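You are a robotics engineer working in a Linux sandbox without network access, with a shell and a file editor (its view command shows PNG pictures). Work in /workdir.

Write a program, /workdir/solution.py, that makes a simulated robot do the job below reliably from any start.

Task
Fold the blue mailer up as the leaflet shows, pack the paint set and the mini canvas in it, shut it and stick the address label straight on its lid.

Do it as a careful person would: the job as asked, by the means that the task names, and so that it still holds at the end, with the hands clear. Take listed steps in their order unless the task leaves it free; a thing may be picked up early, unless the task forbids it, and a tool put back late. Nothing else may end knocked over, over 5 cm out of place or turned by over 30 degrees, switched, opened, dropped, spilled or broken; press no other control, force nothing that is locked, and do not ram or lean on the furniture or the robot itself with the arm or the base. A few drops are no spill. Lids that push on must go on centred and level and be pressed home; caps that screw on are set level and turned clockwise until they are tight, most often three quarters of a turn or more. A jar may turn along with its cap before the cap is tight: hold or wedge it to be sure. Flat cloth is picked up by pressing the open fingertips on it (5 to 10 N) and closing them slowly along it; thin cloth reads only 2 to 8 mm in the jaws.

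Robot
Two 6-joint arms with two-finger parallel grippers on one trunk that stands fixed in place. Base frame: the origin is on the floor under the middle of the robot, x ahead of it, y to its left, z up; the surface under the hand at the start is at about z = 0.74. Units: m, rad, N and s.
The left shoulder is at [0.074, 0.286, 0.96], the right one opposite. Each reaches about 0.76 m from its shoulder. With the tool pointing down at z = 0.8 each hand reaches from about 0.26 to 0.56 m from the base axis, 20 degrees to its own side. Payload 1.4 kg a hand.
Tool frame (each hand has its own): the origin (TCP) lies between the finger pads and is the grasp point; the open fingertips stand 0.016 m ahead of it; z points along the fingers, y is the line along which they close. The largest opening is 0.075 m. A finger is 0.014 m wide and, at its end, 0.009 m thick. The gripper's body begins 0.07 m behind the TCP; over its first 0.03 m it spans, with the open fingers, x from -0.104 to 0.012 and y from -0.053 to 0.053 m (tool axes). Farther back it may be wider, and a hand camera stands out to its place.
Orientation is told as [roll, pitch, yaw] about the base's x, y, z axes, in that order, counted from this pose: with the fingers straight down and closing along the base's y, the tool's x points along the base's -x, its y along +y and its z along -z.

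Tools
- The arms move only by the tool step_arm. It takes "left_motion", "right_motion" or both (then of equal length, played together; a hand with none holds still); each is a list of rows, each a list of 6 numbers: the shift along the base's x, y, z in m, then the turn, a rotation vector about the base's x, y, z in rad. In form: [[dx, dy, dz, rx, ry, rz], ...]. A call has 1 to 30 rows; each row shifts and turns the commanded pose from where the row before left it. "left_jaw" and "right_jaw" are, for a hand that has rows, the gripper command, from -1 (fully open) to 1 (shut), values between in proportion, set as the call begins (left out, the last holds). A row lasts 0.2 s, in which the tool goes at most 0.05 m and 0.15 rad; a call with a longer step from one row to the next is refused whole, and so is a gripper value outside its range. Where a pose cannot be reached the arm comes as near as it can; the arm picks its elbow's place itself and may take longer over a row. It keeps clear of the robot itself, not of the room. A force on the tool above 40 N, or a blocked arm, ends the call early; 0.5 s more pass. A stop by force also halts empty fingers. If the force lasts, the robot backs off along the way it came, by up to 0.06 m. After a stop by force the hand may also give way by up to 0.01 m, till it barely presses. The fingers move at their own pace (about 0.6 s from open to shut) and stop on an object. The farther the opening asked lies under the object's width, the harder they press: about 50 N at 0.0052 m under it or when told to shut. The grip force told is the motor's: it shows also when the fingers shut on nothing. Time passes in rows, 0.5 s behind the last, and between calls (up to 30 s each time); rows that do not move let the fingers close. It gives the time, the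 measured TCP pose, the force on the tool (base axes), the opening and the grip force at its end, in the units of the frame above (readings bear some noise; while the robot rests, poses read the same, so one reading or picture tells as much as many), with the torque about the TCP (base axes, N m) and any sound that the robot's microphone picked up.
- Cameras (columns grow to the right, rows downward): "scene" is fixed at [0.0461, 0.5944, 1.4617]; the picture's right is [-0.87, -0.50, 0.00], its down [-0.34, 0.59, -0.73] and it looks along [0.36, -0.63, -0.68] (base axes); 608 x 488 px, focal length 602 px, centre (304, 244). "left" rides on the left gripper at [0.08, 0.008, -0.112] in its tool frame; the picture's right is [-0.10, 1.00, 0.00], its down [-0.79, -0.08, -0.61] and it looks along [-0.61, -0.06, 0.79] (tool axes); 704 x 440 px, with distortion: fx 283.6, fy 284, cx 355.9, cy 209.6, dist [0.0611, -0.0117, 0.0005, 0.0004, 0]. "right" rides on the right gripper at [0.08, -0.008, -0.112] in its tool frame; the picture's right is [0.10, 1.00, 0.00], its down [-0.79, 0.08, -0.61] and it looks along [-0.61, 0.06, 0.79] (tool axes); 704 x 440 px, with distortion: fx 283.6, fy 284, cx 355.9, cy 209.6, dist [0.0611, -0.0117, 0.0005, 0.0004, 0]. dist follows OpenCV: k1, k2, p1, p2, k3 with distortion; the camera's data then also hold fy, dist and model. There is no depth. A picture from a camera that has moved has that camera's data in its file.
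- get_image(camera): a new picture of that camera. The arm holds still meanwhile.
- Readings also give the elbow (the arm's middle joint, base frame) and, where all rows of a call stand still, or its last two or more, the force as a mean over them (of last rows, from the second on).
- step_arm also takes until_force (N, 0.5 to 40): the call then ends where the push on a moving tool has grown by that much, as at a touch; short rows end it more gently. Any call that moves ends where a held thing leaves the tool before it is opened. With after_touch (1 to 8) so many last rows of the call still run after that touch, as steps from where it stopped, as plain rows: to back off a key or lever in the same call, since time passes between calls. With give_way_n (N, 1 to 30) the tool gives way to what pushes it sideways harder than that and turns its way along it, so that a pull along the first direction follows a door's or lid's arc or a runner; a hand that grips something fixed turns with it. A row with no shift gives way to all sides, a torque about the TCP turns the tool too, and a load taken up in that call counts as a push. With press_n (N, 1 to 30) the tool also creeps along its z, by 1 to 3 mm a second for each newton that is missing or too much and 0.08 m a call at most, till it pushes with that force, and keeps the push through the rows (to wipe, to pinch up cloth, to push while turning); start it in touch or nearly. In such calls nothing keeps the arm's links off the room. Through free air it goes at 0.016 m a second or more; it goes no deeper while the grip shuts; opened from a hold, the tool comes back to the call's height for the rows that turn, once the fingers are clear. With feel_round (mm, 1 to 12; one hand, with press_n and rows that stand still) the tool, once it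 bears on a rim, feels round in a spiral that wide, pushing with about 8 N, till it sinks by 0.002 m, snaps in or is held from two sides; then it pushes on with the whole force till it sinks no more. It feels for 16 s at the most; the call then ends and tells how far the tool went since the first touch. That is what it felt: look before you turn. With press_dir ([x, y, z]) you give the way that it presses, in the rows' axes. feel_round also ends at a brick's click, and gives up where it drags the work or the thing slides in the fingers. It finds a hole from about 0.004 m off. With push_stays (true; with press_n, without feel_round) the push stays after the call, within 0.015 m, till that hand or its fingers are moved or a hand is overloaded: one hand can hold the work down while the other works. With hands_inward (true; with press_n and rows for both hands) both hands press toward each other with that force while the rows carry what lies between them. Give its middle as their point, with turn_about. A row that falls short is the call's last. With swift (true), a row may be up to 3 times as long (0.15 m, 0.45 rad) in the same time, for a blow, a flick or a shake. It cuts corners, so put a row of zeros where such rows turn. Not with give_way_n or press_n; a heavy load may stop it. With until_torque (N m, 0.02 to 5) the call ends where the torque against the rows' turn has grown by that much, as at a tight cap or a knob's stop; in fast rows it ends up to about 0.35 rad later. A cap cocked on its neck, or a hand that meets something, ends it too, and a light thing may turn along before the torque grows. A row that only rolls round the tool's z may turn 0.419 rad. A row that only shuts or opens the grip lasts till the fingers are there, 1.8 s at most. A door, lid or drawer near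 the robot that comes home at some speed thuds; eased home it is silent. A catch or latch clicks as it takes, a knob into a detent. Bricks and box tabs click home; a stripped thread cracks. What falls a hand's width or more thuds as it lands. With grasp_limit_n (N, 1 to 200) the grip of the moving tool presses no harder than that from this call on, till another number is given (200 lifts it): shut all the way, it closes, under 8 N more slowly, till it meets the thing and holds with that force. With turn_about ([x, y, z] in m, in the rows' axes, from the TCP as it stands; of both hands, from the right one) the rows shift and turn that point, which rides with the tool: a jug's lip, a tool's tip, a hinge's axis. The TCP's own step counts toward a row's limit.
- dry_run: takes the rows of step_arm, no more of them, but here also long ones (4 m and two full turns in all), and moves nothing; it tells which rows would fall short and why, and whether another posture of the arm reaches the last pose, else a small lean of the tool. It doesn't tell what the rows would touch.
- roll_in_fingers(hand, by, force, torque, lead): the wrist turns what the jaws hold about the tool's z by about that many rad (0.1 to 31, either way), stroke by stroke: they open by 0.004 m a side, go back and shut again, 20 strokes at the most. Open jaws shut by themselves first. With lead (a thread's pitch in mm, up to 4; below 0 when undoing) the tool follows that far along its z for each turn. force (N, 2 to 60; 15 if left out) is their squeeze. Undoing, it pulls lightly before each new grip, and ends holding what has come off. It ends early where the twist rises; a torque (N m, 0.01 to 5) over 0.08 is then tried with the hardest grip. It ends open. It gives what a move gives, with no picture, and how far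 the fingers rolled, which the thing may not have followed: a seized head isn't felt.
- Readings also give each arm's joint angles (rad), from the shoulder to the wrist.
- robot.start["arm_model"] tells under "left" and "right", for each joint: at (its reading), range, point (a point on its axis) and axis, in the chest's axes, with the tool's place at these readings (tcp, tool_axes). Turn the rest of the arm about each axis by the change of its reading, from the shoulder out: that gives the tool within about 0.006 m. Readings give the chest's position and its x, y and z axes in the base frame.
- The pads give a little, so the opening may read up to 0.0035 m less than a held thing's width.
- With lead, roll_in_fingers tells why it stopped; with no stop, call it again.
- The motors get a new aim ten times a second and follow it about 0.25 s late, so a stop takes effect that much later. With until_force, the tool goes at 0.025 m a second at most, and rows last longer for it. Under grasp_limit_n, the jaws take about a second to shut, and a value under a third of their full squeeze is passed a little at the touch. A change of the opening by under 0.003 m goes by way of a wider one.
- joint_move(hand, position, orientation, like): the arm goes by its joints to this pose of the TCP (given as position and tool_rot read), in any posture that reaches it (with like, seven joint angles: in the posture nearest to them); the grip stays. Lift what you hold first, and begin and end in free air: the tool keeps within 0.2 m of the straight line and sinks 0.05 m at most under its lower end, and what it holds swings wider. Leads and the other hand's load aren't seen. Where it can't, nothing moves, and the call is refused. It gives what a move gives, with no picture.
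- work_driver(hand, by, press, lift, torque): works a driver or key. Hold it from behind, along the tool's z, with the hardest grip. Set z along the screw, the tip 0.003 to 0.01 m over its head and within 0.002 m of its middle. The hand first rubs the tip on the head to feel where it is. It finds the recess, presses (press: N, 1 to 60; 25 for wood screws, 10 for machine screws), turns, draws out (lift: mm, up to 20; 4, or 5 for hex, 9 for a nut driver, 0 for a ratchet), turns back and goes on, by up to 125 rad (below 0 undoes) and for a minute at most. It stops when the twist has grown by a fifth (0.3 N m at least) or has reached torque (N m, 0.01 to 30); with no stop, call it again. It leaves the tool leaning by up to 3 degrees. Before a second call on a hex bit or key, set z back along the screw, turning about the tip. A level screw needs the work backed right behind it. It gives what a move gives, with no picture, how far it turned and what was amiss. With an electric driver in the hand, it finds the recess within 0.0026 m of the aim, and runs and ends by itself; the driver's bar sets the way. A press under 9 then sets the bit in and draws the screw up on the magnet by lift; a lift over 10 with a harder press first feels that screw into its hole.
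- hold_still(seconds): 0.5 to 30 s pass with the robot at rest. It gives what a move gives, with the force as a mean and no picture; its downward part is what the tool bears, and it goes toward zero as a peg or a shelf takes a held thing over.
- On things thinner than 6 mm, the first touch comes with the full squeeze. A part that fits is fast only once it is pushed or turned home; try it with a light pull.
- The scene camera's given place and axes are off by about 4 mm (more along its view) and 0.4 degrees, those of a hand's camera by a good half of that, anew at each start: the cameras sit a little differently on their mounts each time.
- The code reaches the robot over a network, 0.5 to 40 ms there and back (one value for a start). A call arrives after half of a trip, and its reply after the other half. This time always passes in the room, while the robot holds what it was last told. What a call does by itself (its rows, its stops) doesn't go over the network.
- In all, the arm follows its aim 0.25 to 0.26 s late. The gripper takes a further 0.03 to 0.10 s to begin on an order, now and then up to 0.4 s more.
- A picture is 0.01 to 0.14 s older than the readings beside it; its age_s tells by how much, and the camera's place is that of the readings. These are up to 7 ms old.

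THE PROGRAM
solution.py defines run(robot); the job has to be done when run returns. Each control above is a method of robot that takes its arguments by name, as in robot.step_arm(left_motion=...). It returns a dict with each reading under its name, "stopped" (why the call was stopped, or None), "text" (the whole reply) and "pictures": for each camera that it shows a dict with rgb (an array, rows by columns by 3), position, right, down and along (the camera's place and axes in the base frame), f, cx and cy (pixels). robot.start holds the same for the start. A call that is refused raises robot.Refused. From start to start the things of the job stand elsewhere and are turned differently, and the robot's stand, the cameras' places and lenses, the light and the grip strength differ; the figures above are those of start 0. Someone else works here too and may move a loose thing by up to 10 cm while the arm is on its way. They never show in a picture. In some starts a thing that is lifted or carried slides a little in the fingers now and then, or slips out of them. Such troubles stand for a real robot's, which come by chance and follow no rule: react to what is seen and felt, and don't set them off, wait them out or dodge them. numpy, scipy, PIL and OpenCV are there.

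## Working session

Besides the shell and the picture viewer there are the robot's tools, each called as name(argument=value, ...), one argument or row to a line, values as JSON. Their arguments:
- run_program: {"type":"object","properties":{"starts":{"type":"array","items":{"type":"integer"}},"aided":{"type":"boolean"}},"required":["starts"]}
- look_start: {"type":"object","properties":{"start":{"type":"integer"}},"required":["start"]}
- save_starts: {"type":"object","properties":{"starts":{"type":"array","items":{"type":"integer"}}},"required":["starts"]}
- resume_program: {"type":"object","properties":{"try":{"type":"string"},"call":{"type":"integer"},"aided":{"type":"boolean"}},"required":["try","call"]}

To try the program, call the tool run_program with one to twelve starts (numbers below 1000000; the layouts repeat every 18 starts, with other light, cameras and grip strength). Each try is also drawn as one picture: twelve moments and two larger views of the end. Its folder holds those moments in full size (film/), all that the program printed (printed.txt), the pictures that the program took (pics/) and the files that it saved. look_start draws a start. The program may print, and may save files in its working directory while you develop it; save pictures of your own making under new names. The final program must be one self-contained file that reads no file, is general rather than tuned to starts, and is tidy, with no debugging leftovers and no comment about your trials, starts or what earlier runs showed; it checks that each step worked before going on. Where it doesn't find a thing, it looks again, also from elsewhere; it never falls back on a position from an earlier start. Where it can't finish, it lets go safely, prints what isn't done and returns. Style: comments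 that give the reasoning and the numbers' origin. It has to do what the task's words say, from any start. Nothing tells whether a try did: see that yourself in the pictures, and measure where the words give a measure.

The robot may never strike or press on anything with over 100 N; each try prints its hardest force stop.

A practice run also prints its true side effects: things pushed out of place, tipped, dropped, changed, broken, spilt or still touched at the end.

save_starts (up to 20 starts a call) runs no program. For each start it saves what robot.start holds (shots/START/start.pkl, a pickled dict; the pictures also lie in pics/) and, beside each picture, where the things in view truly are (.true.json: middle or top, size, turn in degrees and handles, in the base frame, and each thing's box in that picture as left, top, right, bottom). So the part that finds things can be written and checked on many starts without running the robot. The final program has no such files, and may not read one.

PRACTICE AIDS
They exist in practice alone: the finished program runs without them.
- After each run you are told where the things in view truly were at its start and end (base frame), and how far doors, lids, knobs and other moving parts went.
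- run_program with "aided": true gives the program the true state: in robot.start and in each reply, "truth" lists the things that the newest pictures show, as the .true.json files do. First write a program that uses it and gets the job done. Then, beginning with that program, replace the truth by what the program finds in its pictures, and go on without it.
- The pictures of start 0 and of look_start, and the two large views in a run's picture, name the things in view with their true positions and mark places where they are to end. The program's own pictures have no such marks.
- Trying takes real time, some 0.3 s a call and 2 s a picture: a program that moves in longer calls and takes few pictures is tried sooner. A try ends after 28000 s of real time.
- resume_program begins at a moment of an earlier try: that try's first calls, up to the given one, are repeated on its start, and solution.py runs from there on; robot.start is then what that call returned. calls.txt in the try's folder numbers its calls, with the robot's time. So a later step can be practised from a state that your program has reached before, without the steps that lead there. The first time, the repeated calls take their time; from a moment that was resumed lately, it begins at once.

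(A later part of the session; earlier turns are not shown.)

```bash
cd /workdir && cat src/fold.py
```

```text
def straddle(crease, inner, lean, width, flip):
    """The hand with its jaws across a crease: the inner pad's tip at (outward, up), leaning inward by lean degrees."""
    R = rot(-math.radians(lean) * EY)
    return crease @ tool(np.array([inner[0], 0, inner[1]]) + R[:, 0] * width / 2, -R[:, 2], flip * R[:, 0])


def standing(crease, at, lean, width, flip, above=0.0):
    """The same with the inner finger standing on the card; as it leans it rolls onto its tip's far corner."""
    turn, thick = math.radians(lean), 0.0076
    inner = (at - thick * (1 - math.cos(turn)), CARD / 2 + above + thick * max(0, math.sin(turn)))
    return straddle(crease, inner, lean, width, flip)


APPROACH = np.array([pose([0, 0, -d]) for d in (0.008, 0.02, 0.04, 0.06)])
SLANTS = [(0, 0)] + list(itertools.product(range(0, 360, 30), (12, 24, 35)))


def floor_holds(m, states, spots, slants=SLANTS, facings=range(0, 360, 45), graze=0.0):
    """Ways to hold the mailer down with shut fingertips, clear of the panels in all these states."""
    keys = list(itertools.product(spots, slants, facings))
    return clear_holds(m, states, keys, [m.touching(*spot, m.leaning(*slant, facing), 1) for spot, slant, facing in keys], 0.1, graze)


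def wall_holds(m, states, side, places, slants, facings=range(0, 360, 45)):
    """The same on top of a locked side wall."""
    keys = list(itertools.product(places, slants, facings))
    return clear_holds(m, states, keys, [standing_on(m.at("floor", side * 85, v, HEIGHT), m.leaning(*slant, facing))
                                         for v, slant, facing in keys], 0.04)


def rim_holds(m, states, places):
    """The same on the outer edge of either side wall, clear of the lid as it comes down between them."""
    keys = [((side, v), (90 - side * (90 + turn), lean), facing) for side, v, turn, lean, facing
            in itertools.product((1, -1), places, (-35, 0, 35), (15, 28), range(0, 360, 45))]
    return clear_holds(m, states, keys, [with_tip(m.at("floor", side * 89, v, HEIGHT), m.leaning(*slant, facing))
                                         for (side, v), slant, facing in keys], 0.05, 0.002)


def standing_on(point, axes):
    """The tool pose with the lowest part of the shut fingertips on a point."""
    corners = (FINGER_EDGES[:4] - TIP * EZ) @ axes.T
    weights = np.exp(-corners[:, 2] / 0.001)
    return with_tip(point - np.r_[weights @ corners[:, :2] / weights.sum(), corners[:, 2].min()], axes)


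def clear_holds(m, states, keys, poses, approach, graze=0.0):
    poses = np.array(poses)
    above = poses @ pose([0, 0, -approach])
    gap = np.min([state.gap(placed(poses, upper(SHUT_HAND, 0.012))) + graze for state in states]
                 + [m.gap(placed(poses @ pose([0, 0, -d]), SHUT_HAND)) for d in np.linspace(0.3, 1, 3) * approach], 0)
    return [Way([A, T], SHUT_HAND, key, key[1][1] * 1e-4 + max(0, 0.009 - g), presses=True)
            for A, T, key, g in zip(above, poses, keys, gap) if g > 0.005]


class Crease(Step):
    """Folds a flap of the flat blank with one hand.

    One finger holds the card down at the crease, the other takes the flap's cut edge by friction, and the hand
    rocks. Each stroke leaves the flap steeper, until the edge slides up the pad and the jaws shut on the flap.
    """
    ROCK = 42   # less gains too little a stroke against the card's spring-back

    def __init__(self, flap, length, places, goal=None, upright=85, dwell=10, enough=57):
        self.flap, self.length, self.places, self.goal, self.enough = flap, length / 1000, places, goal, enough
        self.upright, self.dwell = upright, dwell
        self.name = f"crease the {flap if isinstance(flap, str) else flap[0]} flap"
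        self.end = ("inner", flap[1]) if flap[0] == "top" else flap

    def done(self, m, tries):
        return m.slope(self.end) > (self.upright - 4 * max(0, tries - 1) if self.goal else self.enough)

    def states(self, m):
        return [m, m.folded({self.flap: 90})]

    def ways(self, m):
        ways = []
        for along, flip in itertools.product(self.places, (1, -1)):
            C = m.crease(self.flap, along)
            poses = [standing(C, -0.01, 0, 0.075, flip, 0.075), standing(C, -0.004, 0, 0.075, flip),
                     standing(C, -0.004, self.ROCK, 0.075, flip), standing(C, -0.004, self.ROCK, 0, flip),
                     standing(C, -0.004, 0, 0, flip)]
            if self.goal:
                poses += [standing(C, -0.048, 47, 0.05, flip), standing(C, -self.length, 0, 0.075, flip)]
            balls = [placed(T, upper(OPEN_HAND if k < 3 else SHUT_HAND, 0.03)) for k, T in enumerate(poses)]
            if m.gap(np.vstack(balls), [self.flap, self.end]) > 0.006:
                ways.append(Way(poses, OPEN_HAND, (along, flip)))
        self.support = [1000 * apply(m.crease(self.flap, along), [out, 0, 0])[:2]
                        for along in self.places for out in (-0.015, 0.02)]
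        return ways

    def run(self, bench, arm, way, *_):
        station, idle = bench.mailer.T, 0
        # On the flat card the outer finger must reach down to the table, 3 mm under the inner one.
        dip = -3.5
        bench.travel(arm, station @ way.poses[0], 0.075)
        while (rest := bench.mailer.slope(self.end)) <= self.enough:
            before = bench.mailer.crease(self.flap, way.how[0])
            self.stroke(bench, arm, *way.how, dip if rest < 8 else 0)
            bench.look(arm)
            if bench.mailer.slope(self.end) < rest + 3:
                idle += 1
                # If the card has slid, the inner finger didn't hold it; if not, the outer one passed over its edge.
                dip += 2.5 if (inv(before) @ bench.mailer.crease(self.flap, way.how[0]))[0, 3] < -0.005 else -2
            if idle > 2 or np.linalg.norm((bench.mailer.T - station)[:3, 3]) > 0.035:
                raise Trouble("a flap doesn't stay up")
        for _ in range(3 if self.goal else 0):
            self.fold_over(bench, arm, *way.how)
            bench.look(arm)
            if self.done(bench.mailer, 0) or np.linalg.norm((bench.mailer.T - station)[:3, 3]) > 0.035:
                break
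        if not self.goal:
            bench.rig.move({arm: shifted(arm.aim, 0.075 * EZ)}, speed=0.15)

    def stroke(self, bench, arm, along, flip, lean):
        rig, rest = bench.rig, bench.mailer.slope(self.end)
        C = Mailer(bench.mailer.T).crease(self.flap, along)

        def aim(lean, width, force=0, above=0.0, at=-0.004, rise=0.0):
            T = standing(C, at, lean, width, flip, above) @ pose([0, 0, -rise])
            return arm.loaded(T, -force * EZ, apply(C, [at - 0.004, 0, CARD / 2]) if lean >= 0 else None)

        def rise(width):
            """A stiff flap's edge may stick on the pad as the jaws close, so the hand rises with it."""
            height = math.sqrt(max(0, self.length ** 2 - width ** 2)) - self.length * math.sin(math.radians(rest))
            return max(0, height) if steep and self.end == self.flap else 0

        def rock(width, force, rise=0.0):
            rig.move({arm: [aim(lean, width - 0.00012 * lean * (width > 0.01), force, rise=rise)
                            for lean in np.linspace(0, self.ROCK, 6)]}, speed=0.06, again=1)

        # Under 33 degrees, the friction angle of pad and card, the edge can't slide up the pad.
        steep = rest > 34
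        width = self.length * math.cos(math.radians(rest)) + 0.004
        wide = min(0.075, width + 0.012)
        at = -0.004 - (wide - width) / 2
        rig.move({arm: aim(lean, wide, 0, 0.008, at)}, speed=0.15, jaws={arm: wide})
        rig.settle(arm)
        rig.move({arm: [aim(lean, wide, 0, -0.002, at), aim(lean, wide, 14, 0, at)]}, speed=0.08)
        for _ in range(6):
            ask, before = min(width, arm.opening) - 0.012, arm.opening
            middle = (width + ask) / 2 if steep else width
            rig.play({arm: [aim(lean, middle, 14 if steep else 16, rise=rise(middle))] * 2}, {arm: ask},
                     again=2, grasp_limit_n=16 if steep else 11)
            width = min(width + 0.004, arm.opening)
            if width < 0.7 * self.length or (arm.opening > before - 0.003 and arm.squeeze > 7):
                break
        if width < 0.7 * self.length and rest > 15:
            for width in np.linspace(width, 0, 4)[1:]:
                rig.play({arm: [aim(0, max(width, CARD), 10, at=-0.004 if width else -0.002, rise=rise(width))] * 2},
                         {arm: width}, again=2, grasp_limit_n=25)
            high = max(0, rise(0) - 0.004)
            rock(CARD, 10 if high else 14, high)
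            rig.move({arm: [aim(20, CARD, 8, rise=high), aim(0, CARD, 2, rise=high)]}, speed=0.1)
            rig.play({arm: [aim(0, 0.075, 0, high + above, -0.0375) for above in (0.002, 0.008, 0.008)]}, {arm: 0.075})
        elif width < 0.7 * self.length:
            rig.move({arm: [aim(0, width, 0, 0.008)] * 3}, jaws={arm: 0.075})
        else:
            rock(width, 19)
            rig.play({arm: [aim(self.ROCK, (arm.opening + 0.075) / 2, 10)] + [aim(self.ROCK, 0.075, 5)] * 2},
                     {arm: 0.075})
            rig.move({arm: [aim(self.ROCK, 0.075, 0, 0.004), aim(self.ROCK / 2, 0.075, 0, 0.006),
                            aim(0, 0.075, 0, 0.008)]}, speed=0.1)

    def fold_over(self, bench, arm, along, flip):
        """The inner finger holds the card down farther in, and the outer one pushes the flap over toward it."""
        rig, C = bench.rig, bench.mailer.crease(self.flap, along)
        rest = math.radians(bench.mailer.angles[self.flap])
        # The steeper the flap stands already, the farther in the jaws reach, and the longer their lever may be.
        at = -min(self.length + 0.003, 0.07 - self.length * math.cos(rest))
        hinge, lever = np.array([at - 0.0076, CARD / 2]), 0.7 * self.length + 0.75 * max(0, -at - 0.05)
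        span = np.ptp(PANELS[self.flap][3] @ np.abs(PANELS[self.flap][2][1::-1]))

        def push(angle):
            """The outer fingertip on the flap; the inner one keeps pressing with 11 N besides."""
            turn = math.radians(angle)
            normal = np.array([-math.sin(turn), math.cos(turn)])
            chord = lever * np.array([math.cos(turn), math.sin(turn)]) - CARD / 2 * normal - hinge
            width = np.linalg.norm(chord) - 0.0076
            T = standing(C, at, math.degrees(math.atan2(chord[1], chord[0])), width, flip)
            down = max(0, -normal[1]) * crease_moment(span, angle) / lever
            force = max(17, 11 + down)
            x, z = hinge + chord * down / force
            rig.move({arm: arm.loaded(T, -force * EZ, apply(C, [x, 0, z]))}, speed=0.08, jaws={arm: width},
                     again=2, grasp_limit_n=40)

        above = standing(C, at, 0, 0.075, flip, 0.075)
        if arm.aim[2, 3] > above[2, 3] - 0.02:
            rig.move({arm: above}, speed=0.1, jaws={arm: 0.075})
        rig.move({arm: [standing(C, at, 0, 0.075, flip, 0.008), standing(C, at, 0, 0.075, flip, -0.002),
                        arm.loaded(standing(C, at, 0, 0.075, flip), -14 * EZ)]}, speed=0.08, jaws={arm: 0.075})
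        for angle in np.arange(self.goal, 90, -12)[::-1]:
            push(angle)
        rig.wait(self.dwell if at < -self.length + 0.004 else 4)
        for angle in (self.goal - 20, 120, 100):
            push(angle)
        rig.move({arm: standing(C, at, 5, 0.075, flip, 0.005)}, speed=0.1, jaws={arm: 0.075})
        rig.move({arm: above}, speed=0.15)


class BackWall(Step):
    """Lifts the lid by its flap, takes hold of the lid itself and pushes the back wall over with it."""
    name = "fold the back wall"
    support = [(0, 0), (0, 49), (0, -30)]
    LIFT = [(0, 90), (20, 68), (40, 46), (60, 24), (80, 0)]                # back wall, tuck flap
    PUSH = np.array([(38, 6), (55, -7), (70, -22), (92, -44), (120, -75), (138, -98), (150, -96), (180, -100)])   # back wall, lid
    PINCH, GRIP = 215, 182   # mm on the blank
    FREE, GOAL = 134, 169   # from the first on, pressing straight down will do, and the other hand makes way

    def done(self, m, tries):
        return m.angles["back"] > 62

    def pushed(self, m, angle):
        return m.folded({"back": angle, "lid": np.interp(angle, *self.PUSH.T), "tuck": 0})

    def states(self, m):
        return [m.folded({"back": b, "lid": 0, "tuck": t}) for b, t in self.LIFT] + [
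            self.pushed(m, 110), self.pushed(m, self.FREE + 6), m.folded({"back": 76, "lid": -48, "tuck": 15})]

    def holds(self, m):
        # Only a slot is left between the two walls, so the fingers stand with their thin way across it.
        slants = [(math.degrees(math.atan2(v, u)), math.hypot(u, v)) for u in (-20, -10, 0, 10, 20) for v in (0, -4)]
        return floor_holds(m, self.states(m), [("floor", u, v) for u in (-45, -25, 0, 25, 45) for v in (-13, -18)], slants,
                           (0, 180), 0.003)

    def ways(self, m):
        ways = []
        for u, flip, tilt in itertools.product((-25, 25), (1, -1), (0, -20, 20)):
            first = m.grasping("tuck", u, self.PINCH, flip, tilt)
            lift = [m.folded({"back": b, "lid": 0, "tuck": t}).grasping("tuck", u, self.PINCH, flip, tilt) for b, t in self.LIFT]
            push = [self.on_lid(m, b, u, flip, tilt) for b in (38, 110, 140, self.GOAL)]
            last = self.released(m, u, flip, tilt)
            poses = [shifted(first, -0.06 * first[:3, 2]), first] + lift + push + [shifted(last, -0.09 * last[:3, 2])]
            if self.pushed(m, 110).gap(placed(push[1], AJAR_HAND), ["lid", "tuck"]) > 0.004:
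                ways.append(Way(poses, AJAR_HAND, (u, flip, tilt), abs(tilt) * 1e-4, shared=slice(-2)))
        return ways

    def released(self, m, u, flip, tilt):
        return m.folded({"back": 93, "lid": -50}).grasping("lid", u, self.GRIP, flip, tilt)

    def on_lid(self, m, angle, u, flip, tilt):
        return self.pushed(m, angle).grasping("lid", u, self.GRIP, flip, tilt)

    def run(self, bench, arm, way, holder, hold):
        rig, m = bench.rig, bench.mailer
        u, *how = way.how
        wall, depth = 0.0592, self.GRIP / 1000 - 0.1082

        def on_flap(back, tuck):
            return m.folded({"back": back, "lid": 0, "tuck": tuck}).grasping("tuck", u, self.PINCH, *how)

        def tips():
            return apply(inv(m.crease("back")), tip_of(arm.now()))[[0, 2]]

        def wall_angle():
            bend = math.acos(np.clip((tips() @ tips() - wall ** 2 - depth ** 2) / (2 * wall * depth), -1, 1))
            return math.degrees(math.atan2(*tips()[::-1]) + math.atan2(depth * math.sin(bend), wall + depth * math.cos(bend)))

        def sunk(angle):
            """The wall's angle by the fingertips' height alone; the lid gives by 6 degrees between the pads."""
            slope = math.radians(self.pushed(m, angle).slope("lid") - 6)
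            return 180 - math.degrees(math.asin(np.clip((tips()[1] - depth * math.sin(slope)) / wall, 0, 1)))

        def aim(angle, straight_down=False):
            """With the load that the two creases put on the hand, and a push that keeps the floor from tipping."""
            now = self.pushed(m, angle)
            twist = crease_moment(0.157, -now.angles["lid"])
            normal = now.way("back", 0, 0, 1)
            push = 0.65 * (crease_moment(0.17, angle) + twist) / wall
            push = push * EZ / normal[2] if straight_down else push * normal - 4 * now.way("back", 0, 1, 0)
            return arm.loaded(self.on_lid(m, angle, u, *how), push, now.at("lid", u, 108.2), 0.7 * twist * now.way("lid", -1, 0, 0))

        bench.press(holder, hold, 21)
        bench.travel(arm, m.T @ way.poses[0], 0.032)
        rig.move({arm: m.T @ way.poses[1]}, speed=0.05)
        rig.grip({arm: 0}, grasp_limit_n=200)
        rig.move({arm: [on_flap(*key) for key in self.LIFT]}, speed=0.1)
        # The grip is changed where wall and lid stay by themselves, or a fingertip would catch in the flap's crease.
        rig.move({arm: [on_flap(60, 8), on_flap(38, 18)]}, speed=0.1)
        rig.grip({arm: 0.04})
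        rig.move({arm: self.on_lid(m, 38, u, *how)}, speed=0.06)
        rig.grip({arm: 0})
        angle = 122
        rig.move({arm: [aim(a) for a in (55, 70, 85, 100, 112, angle)]}, speed=0.06)
        for _ in range(4):
            if wall_angle() < self.FREE - 2:
                angle = min(angle + 0.9 * (self.FREE - wall_angle()), 145)
                rig.move({arm: [aim(angle)] * 2}, speed=0.06)
        rig.move({arm: aim(self.FREE + 2, straight_down=True)}, speed=0.06)
        bench.let_go(holder)
        bench.mailer = self.pushed(m, self.FREE + 4)
        bench.park(holder)
        angle = self.GOAL - 6
        rig.move({arm: [aim(a, straight_down=True) for a in np.linspace(self.FREE + 8, angle, 3)]}, speed=0.06)
        for _ in range(4):
            if sunk(angle) < self.GOAL - 2 and arm.force[2] < 28:
                angle = min(angle + self.GOAL - sunk(angle), angle + 8, 180)
                rig.move({arm: [aim(angle, straight_down=True)] * 2}, speed=0.06)
        rig.wait(12)
        debug_look(bench, arm, "back", angle, wall_angle(), sunk(angle))
        rig.move({arm: [self.on_lid(m, angle, u, *how) for angle in (150, 130, 110)] + [self.released(m, u, *how)]}, speed=0.08)
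        rig.grip({arm: 0.02})
        rig.move({arm: shifted(arm.aim, -0.09 * arm.aim[:3, 2])}, speed=0.15)
        bench.mailer = m.folded({"back": 90, "lid": -55, "tuck": 30})
        bench.look(arm)


def side_holds(m, states, side, firm=False):
    """Holds at the far end from the side that is being worked on. Only those on the floor keep it from tipping."""
    far = lambda turn: 90 + side * (90 + turn)
    slants = [(0, 0)] + [(far(turn), lean) for turn in (-50, 0, 50) for lean in (14, 26)]
    if m.angles["outer", -side] < 8 and not firm:
        return floor_holds(m, states, [(("outer", -side), -side * 118, 0)], slants)
    if m.locked(-side) and not firm:
        return wall_holds(m, states, -side, (-15, 15), slants)
    return floor_holds(m, states, [("floor", -side * u, v) for u in (28, 43) for v in (-20, -5, 15)],
                       [(far(turn), lean) for turn in (-20, 0, 20, 40) for lean in (18, 27)],
                       [far(turn) for turn in range(-60, 61, 20)])


class Ear(Step):
    """Pinches an ear from above and turns it round its upright crease, so that its wall bears no load."""
    OUT, UP, GOAL, LET_GO = 35, 31, 146, 106   # mm from the ear's crease and from its wall's; degrees

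    def __init__(self, wall, side):
        self.wall, self.ear, self.side, self.name = wall, (wall + " ear", side), side, f"turn a {wall} ear in"
        self.upward, self.opposite = (EY, "front ear") if wall == "back" else (-EY, "back ear")

    def done(self, m, tries):
        return m.angles[self.ear] > 62

    def pinching(self, m, angle, flip, tilt):
        # An ear that is turned in would strike the floor if its wall leaned inward.
        F = m.folded({self.ear: angle, self.wall: np.interp(angle, (0, 40), (m.angles[self.wall], 90.5))}).frame(self.ear)
        tip = apply(F, (self.side * (85 + self.OUT) * EX + (49 + self.UP) * self.upward + 1.5 * EZ) / 1000)
        lean = math.radians(tilt)
        return tool(tip, -F[:3, :3] @ (math.cos(lean) * self.upward + math.sin(lean) * self.side * EX), flip * F[:3, 2])

    def holds(self, m):
        return side_holds(m, [m], self.side)

    def ways(self, m):
        ways, rest = [], m.angles[self.ear]
        for ahead, flip, tilt in itertools.product((0, 20, 40), (1, -1), (0, -7, -14, 8, 18)):
            # The open jaws may start ahead of the ear, which saves the wrist some of its turn.
            first, width = rest + ahead, 0.022 + 0.07 * math.tan(math.radians(ahead))
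            poses = np.array([self.pinching(m, angle, flip, tilt) for angle in np.linspace(first, self.GOAL, 17)])
            last = self.pinching(m, self.LET_GO, flip, tilt)
            gap = min(m.gap(placed(poses[0] @ np.r_[[np.eye(4)], APPROACH], hand_shape(min(width, 0.075))), [self.ear]).min(),
                      m.gap(placed(poses, SHUT_HAND), [self.ear, (self.opposite, self.side)]).min() + 0.004)
            if gap > 0.003 and width < 0.085:
                poses = [poses[0] @ pose([0, 0, -0.05]), *poses[::4], last @ pose([0, 0, -0.05])]
                ways.append(Way(poses, AJAR_HAND, (first, width, flip, tilt),
                                max(0, 0.008 - gap) + 1e-4 * abs(tilt) + 5e-5 * ahead))
        return ways

    def run(self, bench, arm, way, holder, hold):
        rig, m = bench.rig, bench.mailer
        first, width, *how = way.how
        bench.press(holder, hold, 14)
        bench.travel(arm, m.T @ way.poses[0], width)
        rig.move({arm: m.T @ way.poses[1]}, speed=0.1)
        rig.grip({arm: 0}, grasp_limit_n=200)
        if not 0.001 < arm.opening < 0.006:
            raise Trouble("the jaws missed the ear")
        twist = crease_moment(0.054, self.GOAL) * m.crease(self.ear)[:3, 1]
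        rig.move({arm: [self.pinching(m, angle, *how) for angle in np.linspace(first, self.GOAL - 15, 6)]
                  + [arm.loaded(self.pinching(m, self.GOAL, *how), np.zeros(3), torque=-twist)]}, speed=0.08)
        rig.wait(8)
        rig.move({arm: [self.pinching(m, angle, *how) for angle in np.linspace(self.GOAL, self.LET_GO, 4)]}, speed=0.08)
        rig.grip({arm: 0.014})
        rig.move({arm: m.T @ way.poses[-1]}, speed=0.15)
        bench.let_go(holder)
        bench.look(arm)


def with_side(m, side, outer, slope):
    """The mailer with an outer wall at one angle and the inner wall at another slope."""
    # The two creases beside the narrow strip on top share the bend.
    top = (slope - outer) / 2
    return m.folded({("outer", side): outer, ("top", side): top, ("inner", side): slope - outer - top})


class RollOver(Step):
    """The jaws lift an outer wall by its inner one; then one finger tips that over, and the jaws shut on both."""
    name = "roll a side wall over"
    LIFT = [(20, 84), (40, 93), (59, 102)]   # outer wall, slope of the inner wall
    # The same, with the wrist's lean outward and how far down the inner wall its finger is.
    CLOSE = [(45, 152, 45, 40), (62, 155, 45, 40), (80, 165, 40, 40), (90, 185, 28, 36), (90, 202, 22, 24), (90, 217, 16, 15)]
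    HOME = [(90, 235, 10, 14), (90, 255, 0, 24), (90, 270, 0, 51)]

    def __init__(self, side):
        self.side, self.outer, self.inner, self.clicked = side, ("outer", side), ("inner", side), False

    def done(self, m, tries):
        # Tabs that have missed their slots can stand on the floor and look just the same.
        return m.locked(self.side) and self.clicked

    def raised(self, m):
        return m if m.angles[self.outer] > 18 else m.folded({self.outer: 28})

    def states(self, m):
        return [m, m.folded({self.outer: 86}), with_side(m, self.side, 90, 180)]

    def holds(self, m):
        return side_holds(m, self.states(m), self.side, firm=self.raised(m) is not m)

    def axes(self, m, flip, tilt, lean):
        """Out from the wall, up along the fingers, and the tool's axes."""
        out, _, up = (m.crease(self.outer)[:3, :3] @ rot(math.radians(lean) * EY)).T
        return out, up, tool(0 * EZ, -rot(math.radians(tilt) * out) @ up, flip * out)[:3, :3]

    def lifting(self, m, v, flip, tilt):
        """With the inner wall pinched: where it stands, on its way up, and where it will stay."""
        rest = (m.angles[self.outer], m.slope(self.inner))
        return [with_tip(with_side(m, self.side, outer, slope).at(self.inner, self.side * 186, v),
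                         self.axes(m, flip, tilt, 90 - slope)[2])
                for outer, slope in [rest] + self.LIFT + [(30, 28 + rest[1] - rest[0])]]

    def jaws(self, m, v, flip, tilt, outer, slope, lean, reach, width=None):
        """The hand's pose and opening with one finger so far down the inner wall and the other at the outer wall."""
        s, (out, up, axes) = self.side, self.axes(m, flip, tilt, lean)
        m = with_side(m, s, outer, slope)
        face = m.way(self.inner, 0, 0, -1)
        tip = m.at(self.inner, s * (154.1 + reach), v, 0) + 0.0076 * max(0, out @ face) * face
        if width is None:
            wall = np.array([m.at(self.outer, s * u, v, 0) - tip for u in np.linspace(100, 148.8, 25)])
            width = (wall @ out)[wall @ up >= min(0, (wall @ up).max())].max()
        return with_tip(tip + out * width / 2, axes), width

    def stroke(self, m, *how):
        """From clear of the walls as they stand to where the inner one hangs over the ears."""
        outer, slope = m.angles[self.outer], m.slope(self.inner)
        lean = np.interp(slope, (170, 215), (45, 16))
        keys = [(outer, slope - 22, lean, 36)] + [(outer + 4, s, lean, 40) for s in (135, 150) if s > slope]
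        width = min(0.075, self.jaws(m, *how, *keys[-1])[1] + 0.009)
        keys = [(*key, width) for key in keys] + [key for key in self.CLOSE[:-1] if key[0] > outer + 8 and key[1] > slope]
        return [self.jaws(m, *how, *key) for key in keys + self.CLOSE[-1:]]

    def ways(self, m):
        ways = []
        own = [(part, self.side) for part in ("outer", "top", "inner", "front ear", "back ear")]
        for how in itertools.product((-26, -16, -8, 8, 16, 26), (1, -1), (0, -7, 7, -16, 16, -25, 25)):
            stroke = [self.jaws(m, *how, *key) for key in self.HOME]
            if not m.locked(self.side):
                stroke = self.stroke(self.raised(m), *how) + stroke[::2]
            poses = [T for T, _ in stroke]
            gap = min(m.gap(placed(T, hand_shape(width)), own) for T, width in stroke)
            if self.raised(m) is not m:
                poses = self.lifting(m, *how)[::3] + poses
            if gap > 0.003:
                poses = [poses[0] @ pose([0, 0, -0.045])] + poses + [poses[-1] @ pose([0, 0, -0.06])]
                ways.append(Way(poses, hand_shape(0.045), how, max(0, 0.008 - gap) + 1e-4 * abs(how[2]), shared=slice(-3)))
        return ways

    def run(self, bench, arm, way, holder, hold):
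        rig, m = bench.rig, bench.mailer
        if m.locked(self.side):
            bench.park(holder)
            bench.travel(arm, m.T @ way.poses[0], 0.03)
            return self.lock(bench, arm, way.how)
        bench.press(holder, hold, 20)
        if self.raised(m) is not m:
            first, *lift, last = self.lifting(m, *way.how)
            bench.travel(arm, m.T @ way.poses[0], 0.032)
            rig.move({arm: first}, speed=0.1)
            rig.grip({arm: 0}, grasp_limit_n=200)
            rig.move({arm: lift}, speed=0.06)
            rig.wait(4)
            if arm.opening < 0.001:
                raise Trouble("the jaws lost the side wall")
            rig.move({arm: last}, speed=0.08)
            rig.grip({arm: 0.026})
            rig.move({arm: last @ pose([0, 0, -0.045])}, speed=0.12)
            bench.mailer = self.raised(m)
            bench.look(arm)
            m = bench.mailer
            if self.raised(m) is not m:
                raise Trouble("a side wall doesn't stay up")
        stroke = self.stroke(m, *way.how)
        bench.travel(arm, stroke[0][0] @ pose([0, 0, -0.02]), stroke[0][1])
        for T, width in stroke[:-1]:
            rig.move({arm: T}, speed=0.08, jaws={arm: width}, grasp_limit_n=50)
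        bench.let_go(holder)
        bench.mailer = with_side(m, self.side, 90, 200)
        bench.park(holder)
        for T, width in (stroke[-1], self.jaws(m, *way.how, *self.HOME[0])):
            rig.move({arm: T}, speed=0.05, jaws={arm: width})
        self.lock(bench, arm, way.how)

    def lock(self, bench, arm, how):
        """The jaws hold both walls flat together and slide down them, which drags the tabs into their slots."""
        rig, clicks, m = bench.rig, bench.rig.clicks, bench.mailer
        ride, top, home = (self.jaws(m, *how, *key, 0.0174 if key[1] < 270 else None)[0] for key in
                           (self.HOME[1], (90, 270, 0, 30), self.HOME[2]))
        rig.move({arm: [ride]}, speed=0.04)
        # The pads press with about 10 N for each mm that they are asked to close beyond the walls' 9 mm.
        for width in (0.0076, 0.0068, 0.006):
            rig.move({arm: top}, speed=0.04)
            rig.play({arm: [top] * 4}, {arm: width}, again=1, grasp_limit_n=50)
            debug_look(bench, arm, 'clamp')
            rig.move({arm: home}, speed=0.025)
            debug_look(bench, arm, 'drag')
            self.clicked = rig.clicks > clicks
            if self.clicked:
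                break
            rig.grip({arm: 0.016})
        rig.grip({arm: 0.05})
        rig.move({arm: shifted(top, 0.06 * EZ)}, speed=0.1)
        bench.mailer = with_side(m, self.side, 90, 270)
        bench.look(arm)
        m = bench.mailer
        if m.locked(self.side):
            top = standing_on(m.at("floor", self.side * 84, how[0] / 2, HEIGHT), arm.aim[:3, :3])
            rig.move({arm: [shifted(top, 0.02 * EZ)] * 4}, jaws={arm: 0}, grasp_limit_n=200)
            rig.move({arm: [shifted(top, 0.004 * EZ), arm.loaded(top, -12 * EZ)]}, speed=0.04)
            debug_look(bench, arm, 'pressed')
            rig.move({arm: [top, shifted(top, 0.04 * EZ)]}, speed=0.1)
            self.clicked = rig.clicks > clicks
            bench.look(arm)
```

```bash
cd /workdir && cat src/pack.py src/mailer.py
```

```text
class BendTuck(Step):
    """Pinches the tuck flap again and bends it forward, while it keeps the lid down."""
    name = "bend the tuck flap"
    BEND = [(-75, 75), (-92, 110), (-92, 128)]   # lid, tuck flap
    LET_GO = (-66, 82)

    def done(self, m, tries):
        return m.angles["tuck"] > 58

    def states(self, m):
        return [m, m.folded({"lid": self.BEND[0][0], "tuck": 40}), m.folded({"lid": self.BEND[-1][0], "tuck": 90})]

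    def holds(self, m):
        slants = [(0, 0)] + list(itertools.product(range(180, 361, 30), (10, 20)))
        return floor_holds(m, [m], [("floor", u, -22) for u in (-35, 0, 35)], slants, (0, 180)) + rim_holds(m, [m], (-35,))

    def pinching(self, m, lid, tuck, u, flip, tilt):
        return m.folded({"lid": lid, "tuck": tuck}).grasping("tuck", u, 217, flip, tilt)

    def ways(self, m):
        ways = []
        for how in itertools.product((-25, 25), (1, -1), (0, -15, 15)):
            # The jaws come over the flap nearly upright, and turn it that far as they shut.
            keys = [(m.angles["lid"], max(m.angles["tuck"], 75 - m.slope("lid")))] + self.BEND + [self.LET_GO]
            poses = [self.pinching(m, *key, *how) for key in keys]
            gap = min(m.folded({"lid": lid}).gap(placed(T, upper(SHUT_HAND, 0.01)), ["tuck"]) for T, (lid, _) in zip(poses, keys))
            if gap > 0.004:
                poses = [poses[0] @ pose([0, 0, -0.06])] + poses + [poses[-1] @ pose([0, 0, -0.06])]
                ways.append(Way(poses, AJAR_HAND, how, max(0, 0.01 - gap) + 1e-4 * abs(how[2])))
        return ways

    def run(self, bench, arm, way, holder, hold):
        rig, m, poses = bench.rig, bench.mailer, list(bench.mailer.T @ way.poses)
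        bench.press(holder, hold, 18)
        bench.travel(arm, poses[0], 0.07)
        rig.move({arm: poses[1]}, speed=0.1)
        rig.play({arm: [arm.aim] * 6}, {arm: 0}, grasp_limit_n=200)
        if not 0.001 < arm.opening < 0.007:
            raise Trouble("the jaws missed the tuck flap")
        lid, tuck = self.BEND[-1]
        bent, twist = m.folded({"lid": lid}), crease_moment(0.147, tuck - 15)
        last = arm.loaded(poses[-3], 1.5 * twist / 0.095 * bent.way("lid", 0, 0, -1), bent.at("lid", way.how[0], 203),
                          twist * m.T[:3, 0])
        rig.move({arm: poses[2:-3] + [last]}, speed=0.08)
        rig.wait(10)
        debug_look(bench, arm, "tuck")
        rig.move({arm: poses[-2]}, speed=0.08)
        rig.grip({arm: 0.03})
        rig.move({arm: poses[-1]}, speed=0.15)
        bench.let_go(holder)
        bench.look(arm)


class Pack(Step):
    """Lays a thing lengthwise into the middle of the box, on what is there already."""

    def __init__(self, bench, thing, level):
        self.bench, self.thing, self.name = bench, thing, f"pack the {thing.name}"
        self.place = pose([0, 0.001, CARD + level])

    def done(self, m, tries):
        return self.thing.packed

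    def ways(self, m):
        ways = []
        for (arm, tilt), (gap, _) in self.bench.grasps_on(self.thing).items():
            for flip in (1, -1):
                G = self.place @ self.thing.grasp(flip, tilt)
                poses = np.array([shifted(G, 0.075 * EZ), shifted(G, 0.03 * EZ), G])
                shape = hand_shape(2 * self.thing.half[1] + 0.008)
                inside = m.gap(placed(poses, upper(shape, 0.01))).min()
                if inside > -0.001:   # the box gives way to a finger that grazes it
                    ways.append(Way(poses, shape, (flip, tilt), max(0, GOOD - gap) / 2 + 1e-4 * abs(tilt), only=arm))
        return ways

    def run(self, bench, arm, way, *_):
        bench.carry(self.thing, arm, *way.how, bench.mailer.T @ self.place, 0.075)
        bench.look(arm)


class Shut(Step):
    """One finger brings the lid over; with the other it pinches the tuck flap in and takes it past the front wall."""
    name = "shut the lid"
    ON_LID, ON_FLAP = 35, 26   # mm from the flap's crease
    # The lid's slope and the flap's angle. From 107 degrees on, the flap's edge passes inside the front wall.
    TUCK = [(136, 95), (138, 110), (138, 122), (148, 122), (159, 118)]

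    def done(self, m, tries):
        return m.slope("lid") > 174

    def closing(self, m, slope, tuck=None):
        return m.folded({"lid": slope - m.angles["back"], "tuck": m.angles["tuck"] if tuck is None else tuck})

    def states(self, m):
        return [m] + [self.closing(m, slope) for slope in (90, 135)] + [self.closing(m, 180, 90)]

    def holds(self, m):
        return rim_holds(m, self.states(m), (-25, 0, 25))

    def jaws(self, m, u, flip, tilt, slope, tuck=None, lean=None, width=0.075):
        """The hand's pose and opening with the rear finger on the lid; with no lean given, the other is on the flap."""
        m = self.closing(m, slope, tuck)
        tip = m.at("lid", u, 203 - self.ON_LID, 0)
        if lean is None:
            chord = tip - m.at("tuck", u, 203 + self.ON_FLAP, 0)
            back, width = unit(chord), np.linalg.norm(chord)
        else:
            back = m.T[:3, :3] @ rot(-math.radians(lean) * EX) @ EY
            # While the lid hangs back, it is its free end that the finger touches.
            tip = tip + max(0, (m.at("lid", u, 204.5, 0) - tip) @ back) * back
        up = cross(m.T[:3, 0], back)
        return tool(tip - back * width / 2, -rot(math.radians(tilt) * back) @ up, flip * back), width

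    def stroke(self, m, *how):
        rest = m.slope("lid")
        keys = [(slope, None, 22) for slope in np.linspace(min(rest - 8, 120), 134, 6)] + [(135, None)] + self.TUCK
        stroke = [self.jaws(m, *how, *key) for key in keys]
        return stroke + [self.jaws(m, *how, *key) for key in [(160, None, 2, stroke[-1][1]), (160, None, 2), (180, None, 0)]]

    def ways(self, m):
        ways = []
        for how in itertools.product((-25, 25), (1, -1), (0, -15, 15)):
            poses = [T for T, _ in self.stroke(m, *how)]
            poses = [poses[0] @ pose([0, 0, -0.07])] + [poses[k] for k in (0, 3, 5, 6, 9, 11, -1)]
            ways.append(Way(poses + [shifted(poses[-1], 0.05 * EZ)], OPEN_HAND, how, 1e-4 * abs(how[2])))
        return ways

    def run(self, bench, arm, way, holder, hold):
        rig, m = bench.rig, bench.mailer
        stroke = self.stroke(m, *way.how)
        bench.press(holder, hold, 16)
        bench.travel(arm, m.T @ way.poses[0], 0.075)
        rig.move({arm: [T for T, _ in stroke[:6]]}, speed=0.08)
        debug_look(bench, arm, "over")
        for T, width in stroke[6:-1]:
            rig.move({arm: T}, speed=0.06, jaws={arm: width}, grasp_limit_n=40)
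            debug_look(bench, arm, "tuck", round(width * 1000))
        for force in (0, 10, 20):
            rig.move({arm: arm.loaded(stroke[-1][0], -force * EZ, m.at("floor", way.how[0], 49 - 95 + self.ON_LID, HEIGHT))}, speed=0.05)
            debug_look(bench, arm, "home", force)
        rig.move({arm: m.T @ way.poses[-1]}, speed=0.1)
        bench.let_go(holder)
        bench.look(arm)


class StickLabel(Step):
    """Peels the label off its feeder by its free end and lays it on the lid, where the other hand pins it."""
    name = "stick the label on"
    SPOT = np.array([0.018, 0.0015, HEIGHT / 1000])   # as the leaflet draws it
    PINCH, EDGE = -0.024, -0.014   # along the label: the fingertips, and the feeder's edge, where it bends
    # While it is laid, the fingertips' height and how far they fall back, so that the far end stays where it lands.
    LAY = [(0.075, -0.018), (0.05, -0.018), (0.034, -0.016), (0.02, -0.008), (0.009, -0.002), (0.003, 0)]

    def __init__(self, bench, turn):
        self.bench, self.label, self.place = bench, bench.label, pose(self.SPOT, rot(math.radians(turn) * EZ))

    def done(self, m, tries):
        return self.label.packed

    def pinching(self, aside, bend, flip):
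        """In the label's frame: the hand comes from one side by some degrees and bends the end up by some more."""
        R = rot(-math.radians(bend) * EX)
        return tool(self.EDGE * EY + R @ ((self.PINCH - self.EDGE) * EY), R @ rot(math.radians(aside) * EZ) @ EY, flip * R @ EZ)

    def picks(self):
        """For each arm and angle of the hand on the label: the clearance and the grasp."""
        bench, found = self.bench, {}
        bench.note_things(without=self.label)
        for arm, aside, flip, bend in itertools.product(bench.arms, (0, 20, -20, 40, -40), (1, -1), (30, 40, 50, 60)):
            G = shifted(self.label.T, self.label.height * EZ) @ self.pinching(aside, bend, flip)
            way = Way([G @ pose([0, 0, -0.03]), G, shifted(G, 0.08 * EZ)], AJAR_HAND, None)
            gap = min(way.clearance(arm, np.eye(4)[None], bench.room, True)[0], 2 * GOOD) - 5e-5 * bend
            feeder = box_distance(placed(G, upper(AJAR_HAND, 0.02))[:, :3], *self.label.box()).min()
            if feeder > 0.008 and gap > found.get((arm, aside, flip), (0.002,))[0]:
                found[arm, aside, flip] = (gap, G)
        bench.note_things()
        return found

    def holds(self, m):
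        spot = apply(self.place, 0.012 * EY)
        slants = [(0, 0)] + list(itertools.product(math.degrees(yaw_of(self.place)) + np.arange(0, 181, 45), (15, 30)))
        keys = list(itertools.product([None], slants, range(0, 360, 45)))
        return clear_holds(m, [m], keys, [standing_on(spot, m.leaning(*slant, facing)) for _, slant, facing in keys], 0.05)

    def ways(self, m):
        ways = []
        for ((arm, aside, flip), (gap, _)), bend in itertools.product(self.picks().items(), (35, 50)):
            G = self.pinching(aside, bend, flip)
            poses = [self.place @ shifted(G, (up + 0.005 * (bend < 40)) * EZ - back * EY) for up, back in self.LAY]
            away = shifted(poses[-1], -0.035 * self.place[:3, 1] + 0.004 * EZ)
            if m.gap(placed(poses[-1], upper(SHUT_HAND, 0.025))) > 0.002:
                ways.append(Way(poses + [away, shifted(away, 0.05 * EZ)], SHUT_HAND, (aside, flip, bend),
                                max(0, GOOD - gap) / 2 + 5e-5 * abs(aside), only=arm, shared=slice(-3, None)))
        return ways

    def run(self, bench, arm, way, holder, hold):
        rig, label, poses = bench.rig, self.label, list(bench.mailer.T @ way.poses)
        bench.park(holder)
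        G = self.picks()[(arm, *way.how[:2])][1]
        bench.note_things(without=label)
        bench.travel(arm, shifted(G @ pose([0, 0, -0.03]), 0.03 * EZ), 0.036)
        bench.note_things()
        rig.move({arm: [G @ pose([0, 0, -0.03]), G]}, speed=0.05)
        rig.play({arm: [arm.aim] * 6}, {arm: 0}, grasp_limit_n=20)
        out = -label.T[:3, 1]
        rig.move({arm: [shifted(G, way * out + up * EZ) for way, up in ((0.005, 0.015), (-0.005, 0.04), (-0.01, 0.08))]},
                 speed=0.04)
        arm.load = np.array([[0, 0, 0.035, 0.01], [0, 0, 0.06, 0.015]])
        bench.travel(arm, poses[0])
        arm.load = arm.load[:0]
        label_note(bench, arm, 'above')
        rig.move({arm: poses[1:-2]}, speed=0.04)
        label_note(bench, arm, 'laid')
        bench.press(holder, hold, 9)
        label_note(bench, arm, 'pinned')
        rig.move({arm: shifted(arm.aim, 0.003 * EZ)}, jaws={arm: 0.008})
        rig.move({arm: poses[-2]}, speed=0.02)
        label_note(bench, arm, 'back')
        rig.move({arm: poses[-1]}, speed=0.1)
        bench.let_go(holder)
        label_note(bench, arm, 'free')
        label.packed = True
        bench.look(holder)


class SmoothLabel(Step):
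    """Dabs the label down all over."""
    name = "press the label down"

    def done(self, m, tries):
        return tries > 0

    def ways(self, m):
        return [Way([with_tip(StickLabel.SPOT + [0, v, up], m.leaning(0, 0, facing))
                     for v, up in ((0, 0.05), (-0.03, 0), (0.03, 0))], OPEN_HAND, facing) for facing in (90, 270)]

    def run(self, bench, arm, way, *_):
        rig, (above, first, last) = bench.rig, bench.mailer.T @ way.poses
        bench.travel(arm, above, 0.034)
        for width, shares in ((0.034, np.linspace(0.05, 0.95, 5)), (0.01, np.linspace(0.95, 0.05, 5))):
            dabs = [between(first, last, share) for share in shares]
            rig.move({arm: [P for T in dabs for P in (shifted(T, 0.008 * EZ), shifted(T, -0.002 * EZ),
                                                      *[arm.loaded(T, -6 * EZ)] * 3, shifted(T, 0.008 * EZ))]},
                     speed=0.05, jaws={arm: width})
        rig.move({arm: above}, speed=0.15)
        label_note(bench, arm, 'smooth')
        bench.look(arm)


def make_panels():
    """name: (parent, a point on the crease, the way from the crease into the panel, outline), on the flat blank (m).

    The sizes were measured on pictures of the blank. A name's second part is the side: 1 right, -1 left.
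    """
    tuck = [(73.6, 203), (73.7, 235), (71, 243), (66.3, 249.3), (59.6, 253.5), (52, 255.3)]
    front = [(85, -49), (85, -108.2), (10, -108.2), (7, -101)]
    table = {"floor": (None, (0, 0), (0, 1), box_corners(-88.4, 88.4, -49, 49)),
             "front": ("floor", (0, -49), (0, -1), [(-u, v) for u, v in front] + [(0, -98)] + front[::-1]),
             "back": ("floor", (0, 49), (0, 1), box_corners(-85, 85, 49, 108.2)),
             "lid": ("back", (0, 108.2), (0, 1), box_corners(-78.5, 78.5, 108.2, 203)),
             "tuck": ("lid", (0, 203), (0, 1), tuck + [(-u, v) for u, v in tuck[::-1]])}
    ear = [(85, 52), (128, 52), (131, 55), (131, 89.8), (105.6, 104.4), (85, 105.6)]
    wing = [(77, 109.5), (90, 113.2), (103, 121.2), (116, 134.3), (128, 150), (128, 177.4), (77, 196)]
    for s in (1, -1):
        sides = {"front ear": ("front", 85, [(u, -v) for u, v in ear[::-1]]),
                 "back ear": ("back", 85, ear),
                 "wing": ("lid", 77, wing),
                 "outer": ("floor", 88.4, box_corners(88.4, 147.3, -50.3, 50.3)),
                 "top": (("outer", s), 147.3, box_corners(147.3, 154.1, -46, 46)),
                 "inner": (("top", s), 154.1, [(154.1, -46), (212, -43), (212, 43), (154.1, 46)])}
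        for name, (parent, crease, outline) in sides.items():
            table[name, s] = (parent, (s * crease, 0), (s, 0), [(s * u, v) for u, v in outline[::s]])
    return {name: (parent, np.array([*at, 500 * CARD]) / 1000, np.array([*way, 0.0]), np.array(outline) / 1000)
            for name, (parent, at, way, outline) in table.items()}


def hull_sides(outline):
    corners = outline[ConvexHull(outline).vertices]
    along = np.roll(corners, -1, 0) - corners
    normals = np.c_[along[:, 1], -along[:, 0]] / np.linalg.norm(along, axis=1)[:, None]
    return normals, dot(normals, corners)


def along_outline(outline, step):
    points = [np.linspace(a, b, int(np.linalg.norm(b - a) / step) + 1, endpoint=False)
              for a, b in zip(outline, np.roll(outline, -1, 0))]
    return np.pad(np.vstack(points), ((0, 0), (0, 1)), constant_values=CARD / 2)


HEIGHT = 62   # mm, of the side walls
PANELS = make_panels()
SIDES = {name: hull_sides(panel[3]) for name, panel in PANELS.items()}
EDGES = {name: along_outline(panel[3], 0.025) for name, panel in PANELS.items()}


class Mailer:
    """Where the floor lies and how far each crease is folded (degrees; 0 flat, 90 as in the shut box)."""

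    def __init__(self, T, angles=None):
        self.T = T
        self.angles = {name: 0.0 for name in PANELS} | (angles or {})
        self.frames = {"floor": T}

    def folded(self, angles):
        return Mailer(self.T, self.angles | angles)

    def moved(self, T):
        return Mailer(on_table(*T[:2, 3], yaw_of(T)), self.angles)

    def own(self):
        """The same in its own frame."""
        return Mailer(np.eye(4), self.angles)

    def frame(self, name):
        """The pose that takes a panel's points from the flat blank to where they are now."""
        if name not in self.frames:
            parent, at, way, _ = PANELS[name]
            self.frames[name] = self.frame(parent) @ turn_about(at, cross(way, EZ), math.radians(self.angles[name]))
        return self.frames[name]

    def slope(self, name):
        """A panel's angle with those of the parallel creases before it."""
        parent, _, way, _ = PANELS[name]
        return self.angles[name] + (self.slope(parent) if parent != "floor" and way @ PANELS[parent][2] > 0 else 0)

    def locked(self, side):
        return self.slope(("inner", side)) > 263

    def at(self, name, u, v, w=1.5):
        """A point given in mm on the flat blank; w is 0 on the outer face and 3 on the inner."""
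        return apply(self.frame(name), np.array([u, v, w]) / 1000)

    def way(self, name, u, v, w):
        return self.frame(name)[:3, :3] @ unit([u, v, w])

    def crease(self, name, along=0):
        """A frame on a panel's crease, fixed to its parent: x outward, y along the crease, z to the inner face."""
        parent, at, way, outline = PANELS[name]
        side = cross(EZ, way)
        return self.frame(parent) @ pose(at + along / 1000 * np.abs(side), np.c_[way, side, EZ])

    def gap(self, balls, skip=()):
        """The distance between some balls and the panels; a little short off their corners."""
        gaps = []
        for name in PANELS:
            if name not in skip:
                p = apply(inv(self.frame(name)), balls[..., :3])
                normals, offsets = SIDES[name]
                beside = np.maximum((p[..., :2] @ normals.T - offsets).max(-1), 0)
                gaps.append((np.hypot(beside, p[..., 2] - CARD / 2) - CARD / 2 - balls[..., 3]).min(-1))
        return np.min(gaps, 0)

    def rims(self):
        """Points along the edges of all panels, as balls."""
        points = np.vstack([apply(self.frame(name), EDGES[name]) for name in PANELS])
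        return np.c_[points, np.zeros(len(points))]

    def touching(self, name, u, v, axes, face=-1, level=False):
        """The tool pose with the shut fingers at (u, v) and just on a panel's outer (-1) or inner (1) face."""
        F = self.frame(name)
        T = with_tip(self.at(name, u, v, 1.5 + 1.5 * face), axes)
        p = apply(inv(F) @ T, FINGER_EDGES)
        outline = PANELS[name][3]
        over = ((p[:, :2] >= outline.min(0)) & (p[:, :2] <= outline.max(0))).all(1)
        depth = (CARD / 2 - face * (p[over, 2] - CARD / 2)).max()
        away = F[:3, 2] * [1, 1, not level]
        return shifted(T, face * depth * away / (away @ away))

    def grasping(self, name, u, v, flip, tilt=0):
        """The tool pose with the jaws across a panel, coming over its free edge, tilted in the panel's plane."""
        F = self.frame(name)[:3, :3]
        return tool(self.at(name, u, v), -F @ rot(math.radians(tilt) * EZ) @ PANELS[name][2], flip * F[:, 2])

    def leaning(self, toward, lean, facing):
        """Tool axes: the fingers' flat side faces one way, then the wrist leans toward another (degrees from u)."""
        axis = rot(math.radians(toward) * EZ) @ EY
        return self.T[:3, :3] @ rot(math.radians(lean) * axis) @ rot(math.radians(facing - 180) * EZ) @ DOWN


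def crease_moment(length, angle, most=0):
    """What a crease pushes back with (N m) at this angle, when it has been folded that far or to most before."""
    # Measured: the card keeps 0.565 of every degree beyond 13, and springs with 3 N m a radian and metre.
    return 3.0 * length * math.radians(angle - 0.565 * max(0, max(angle, most) - 13))
```

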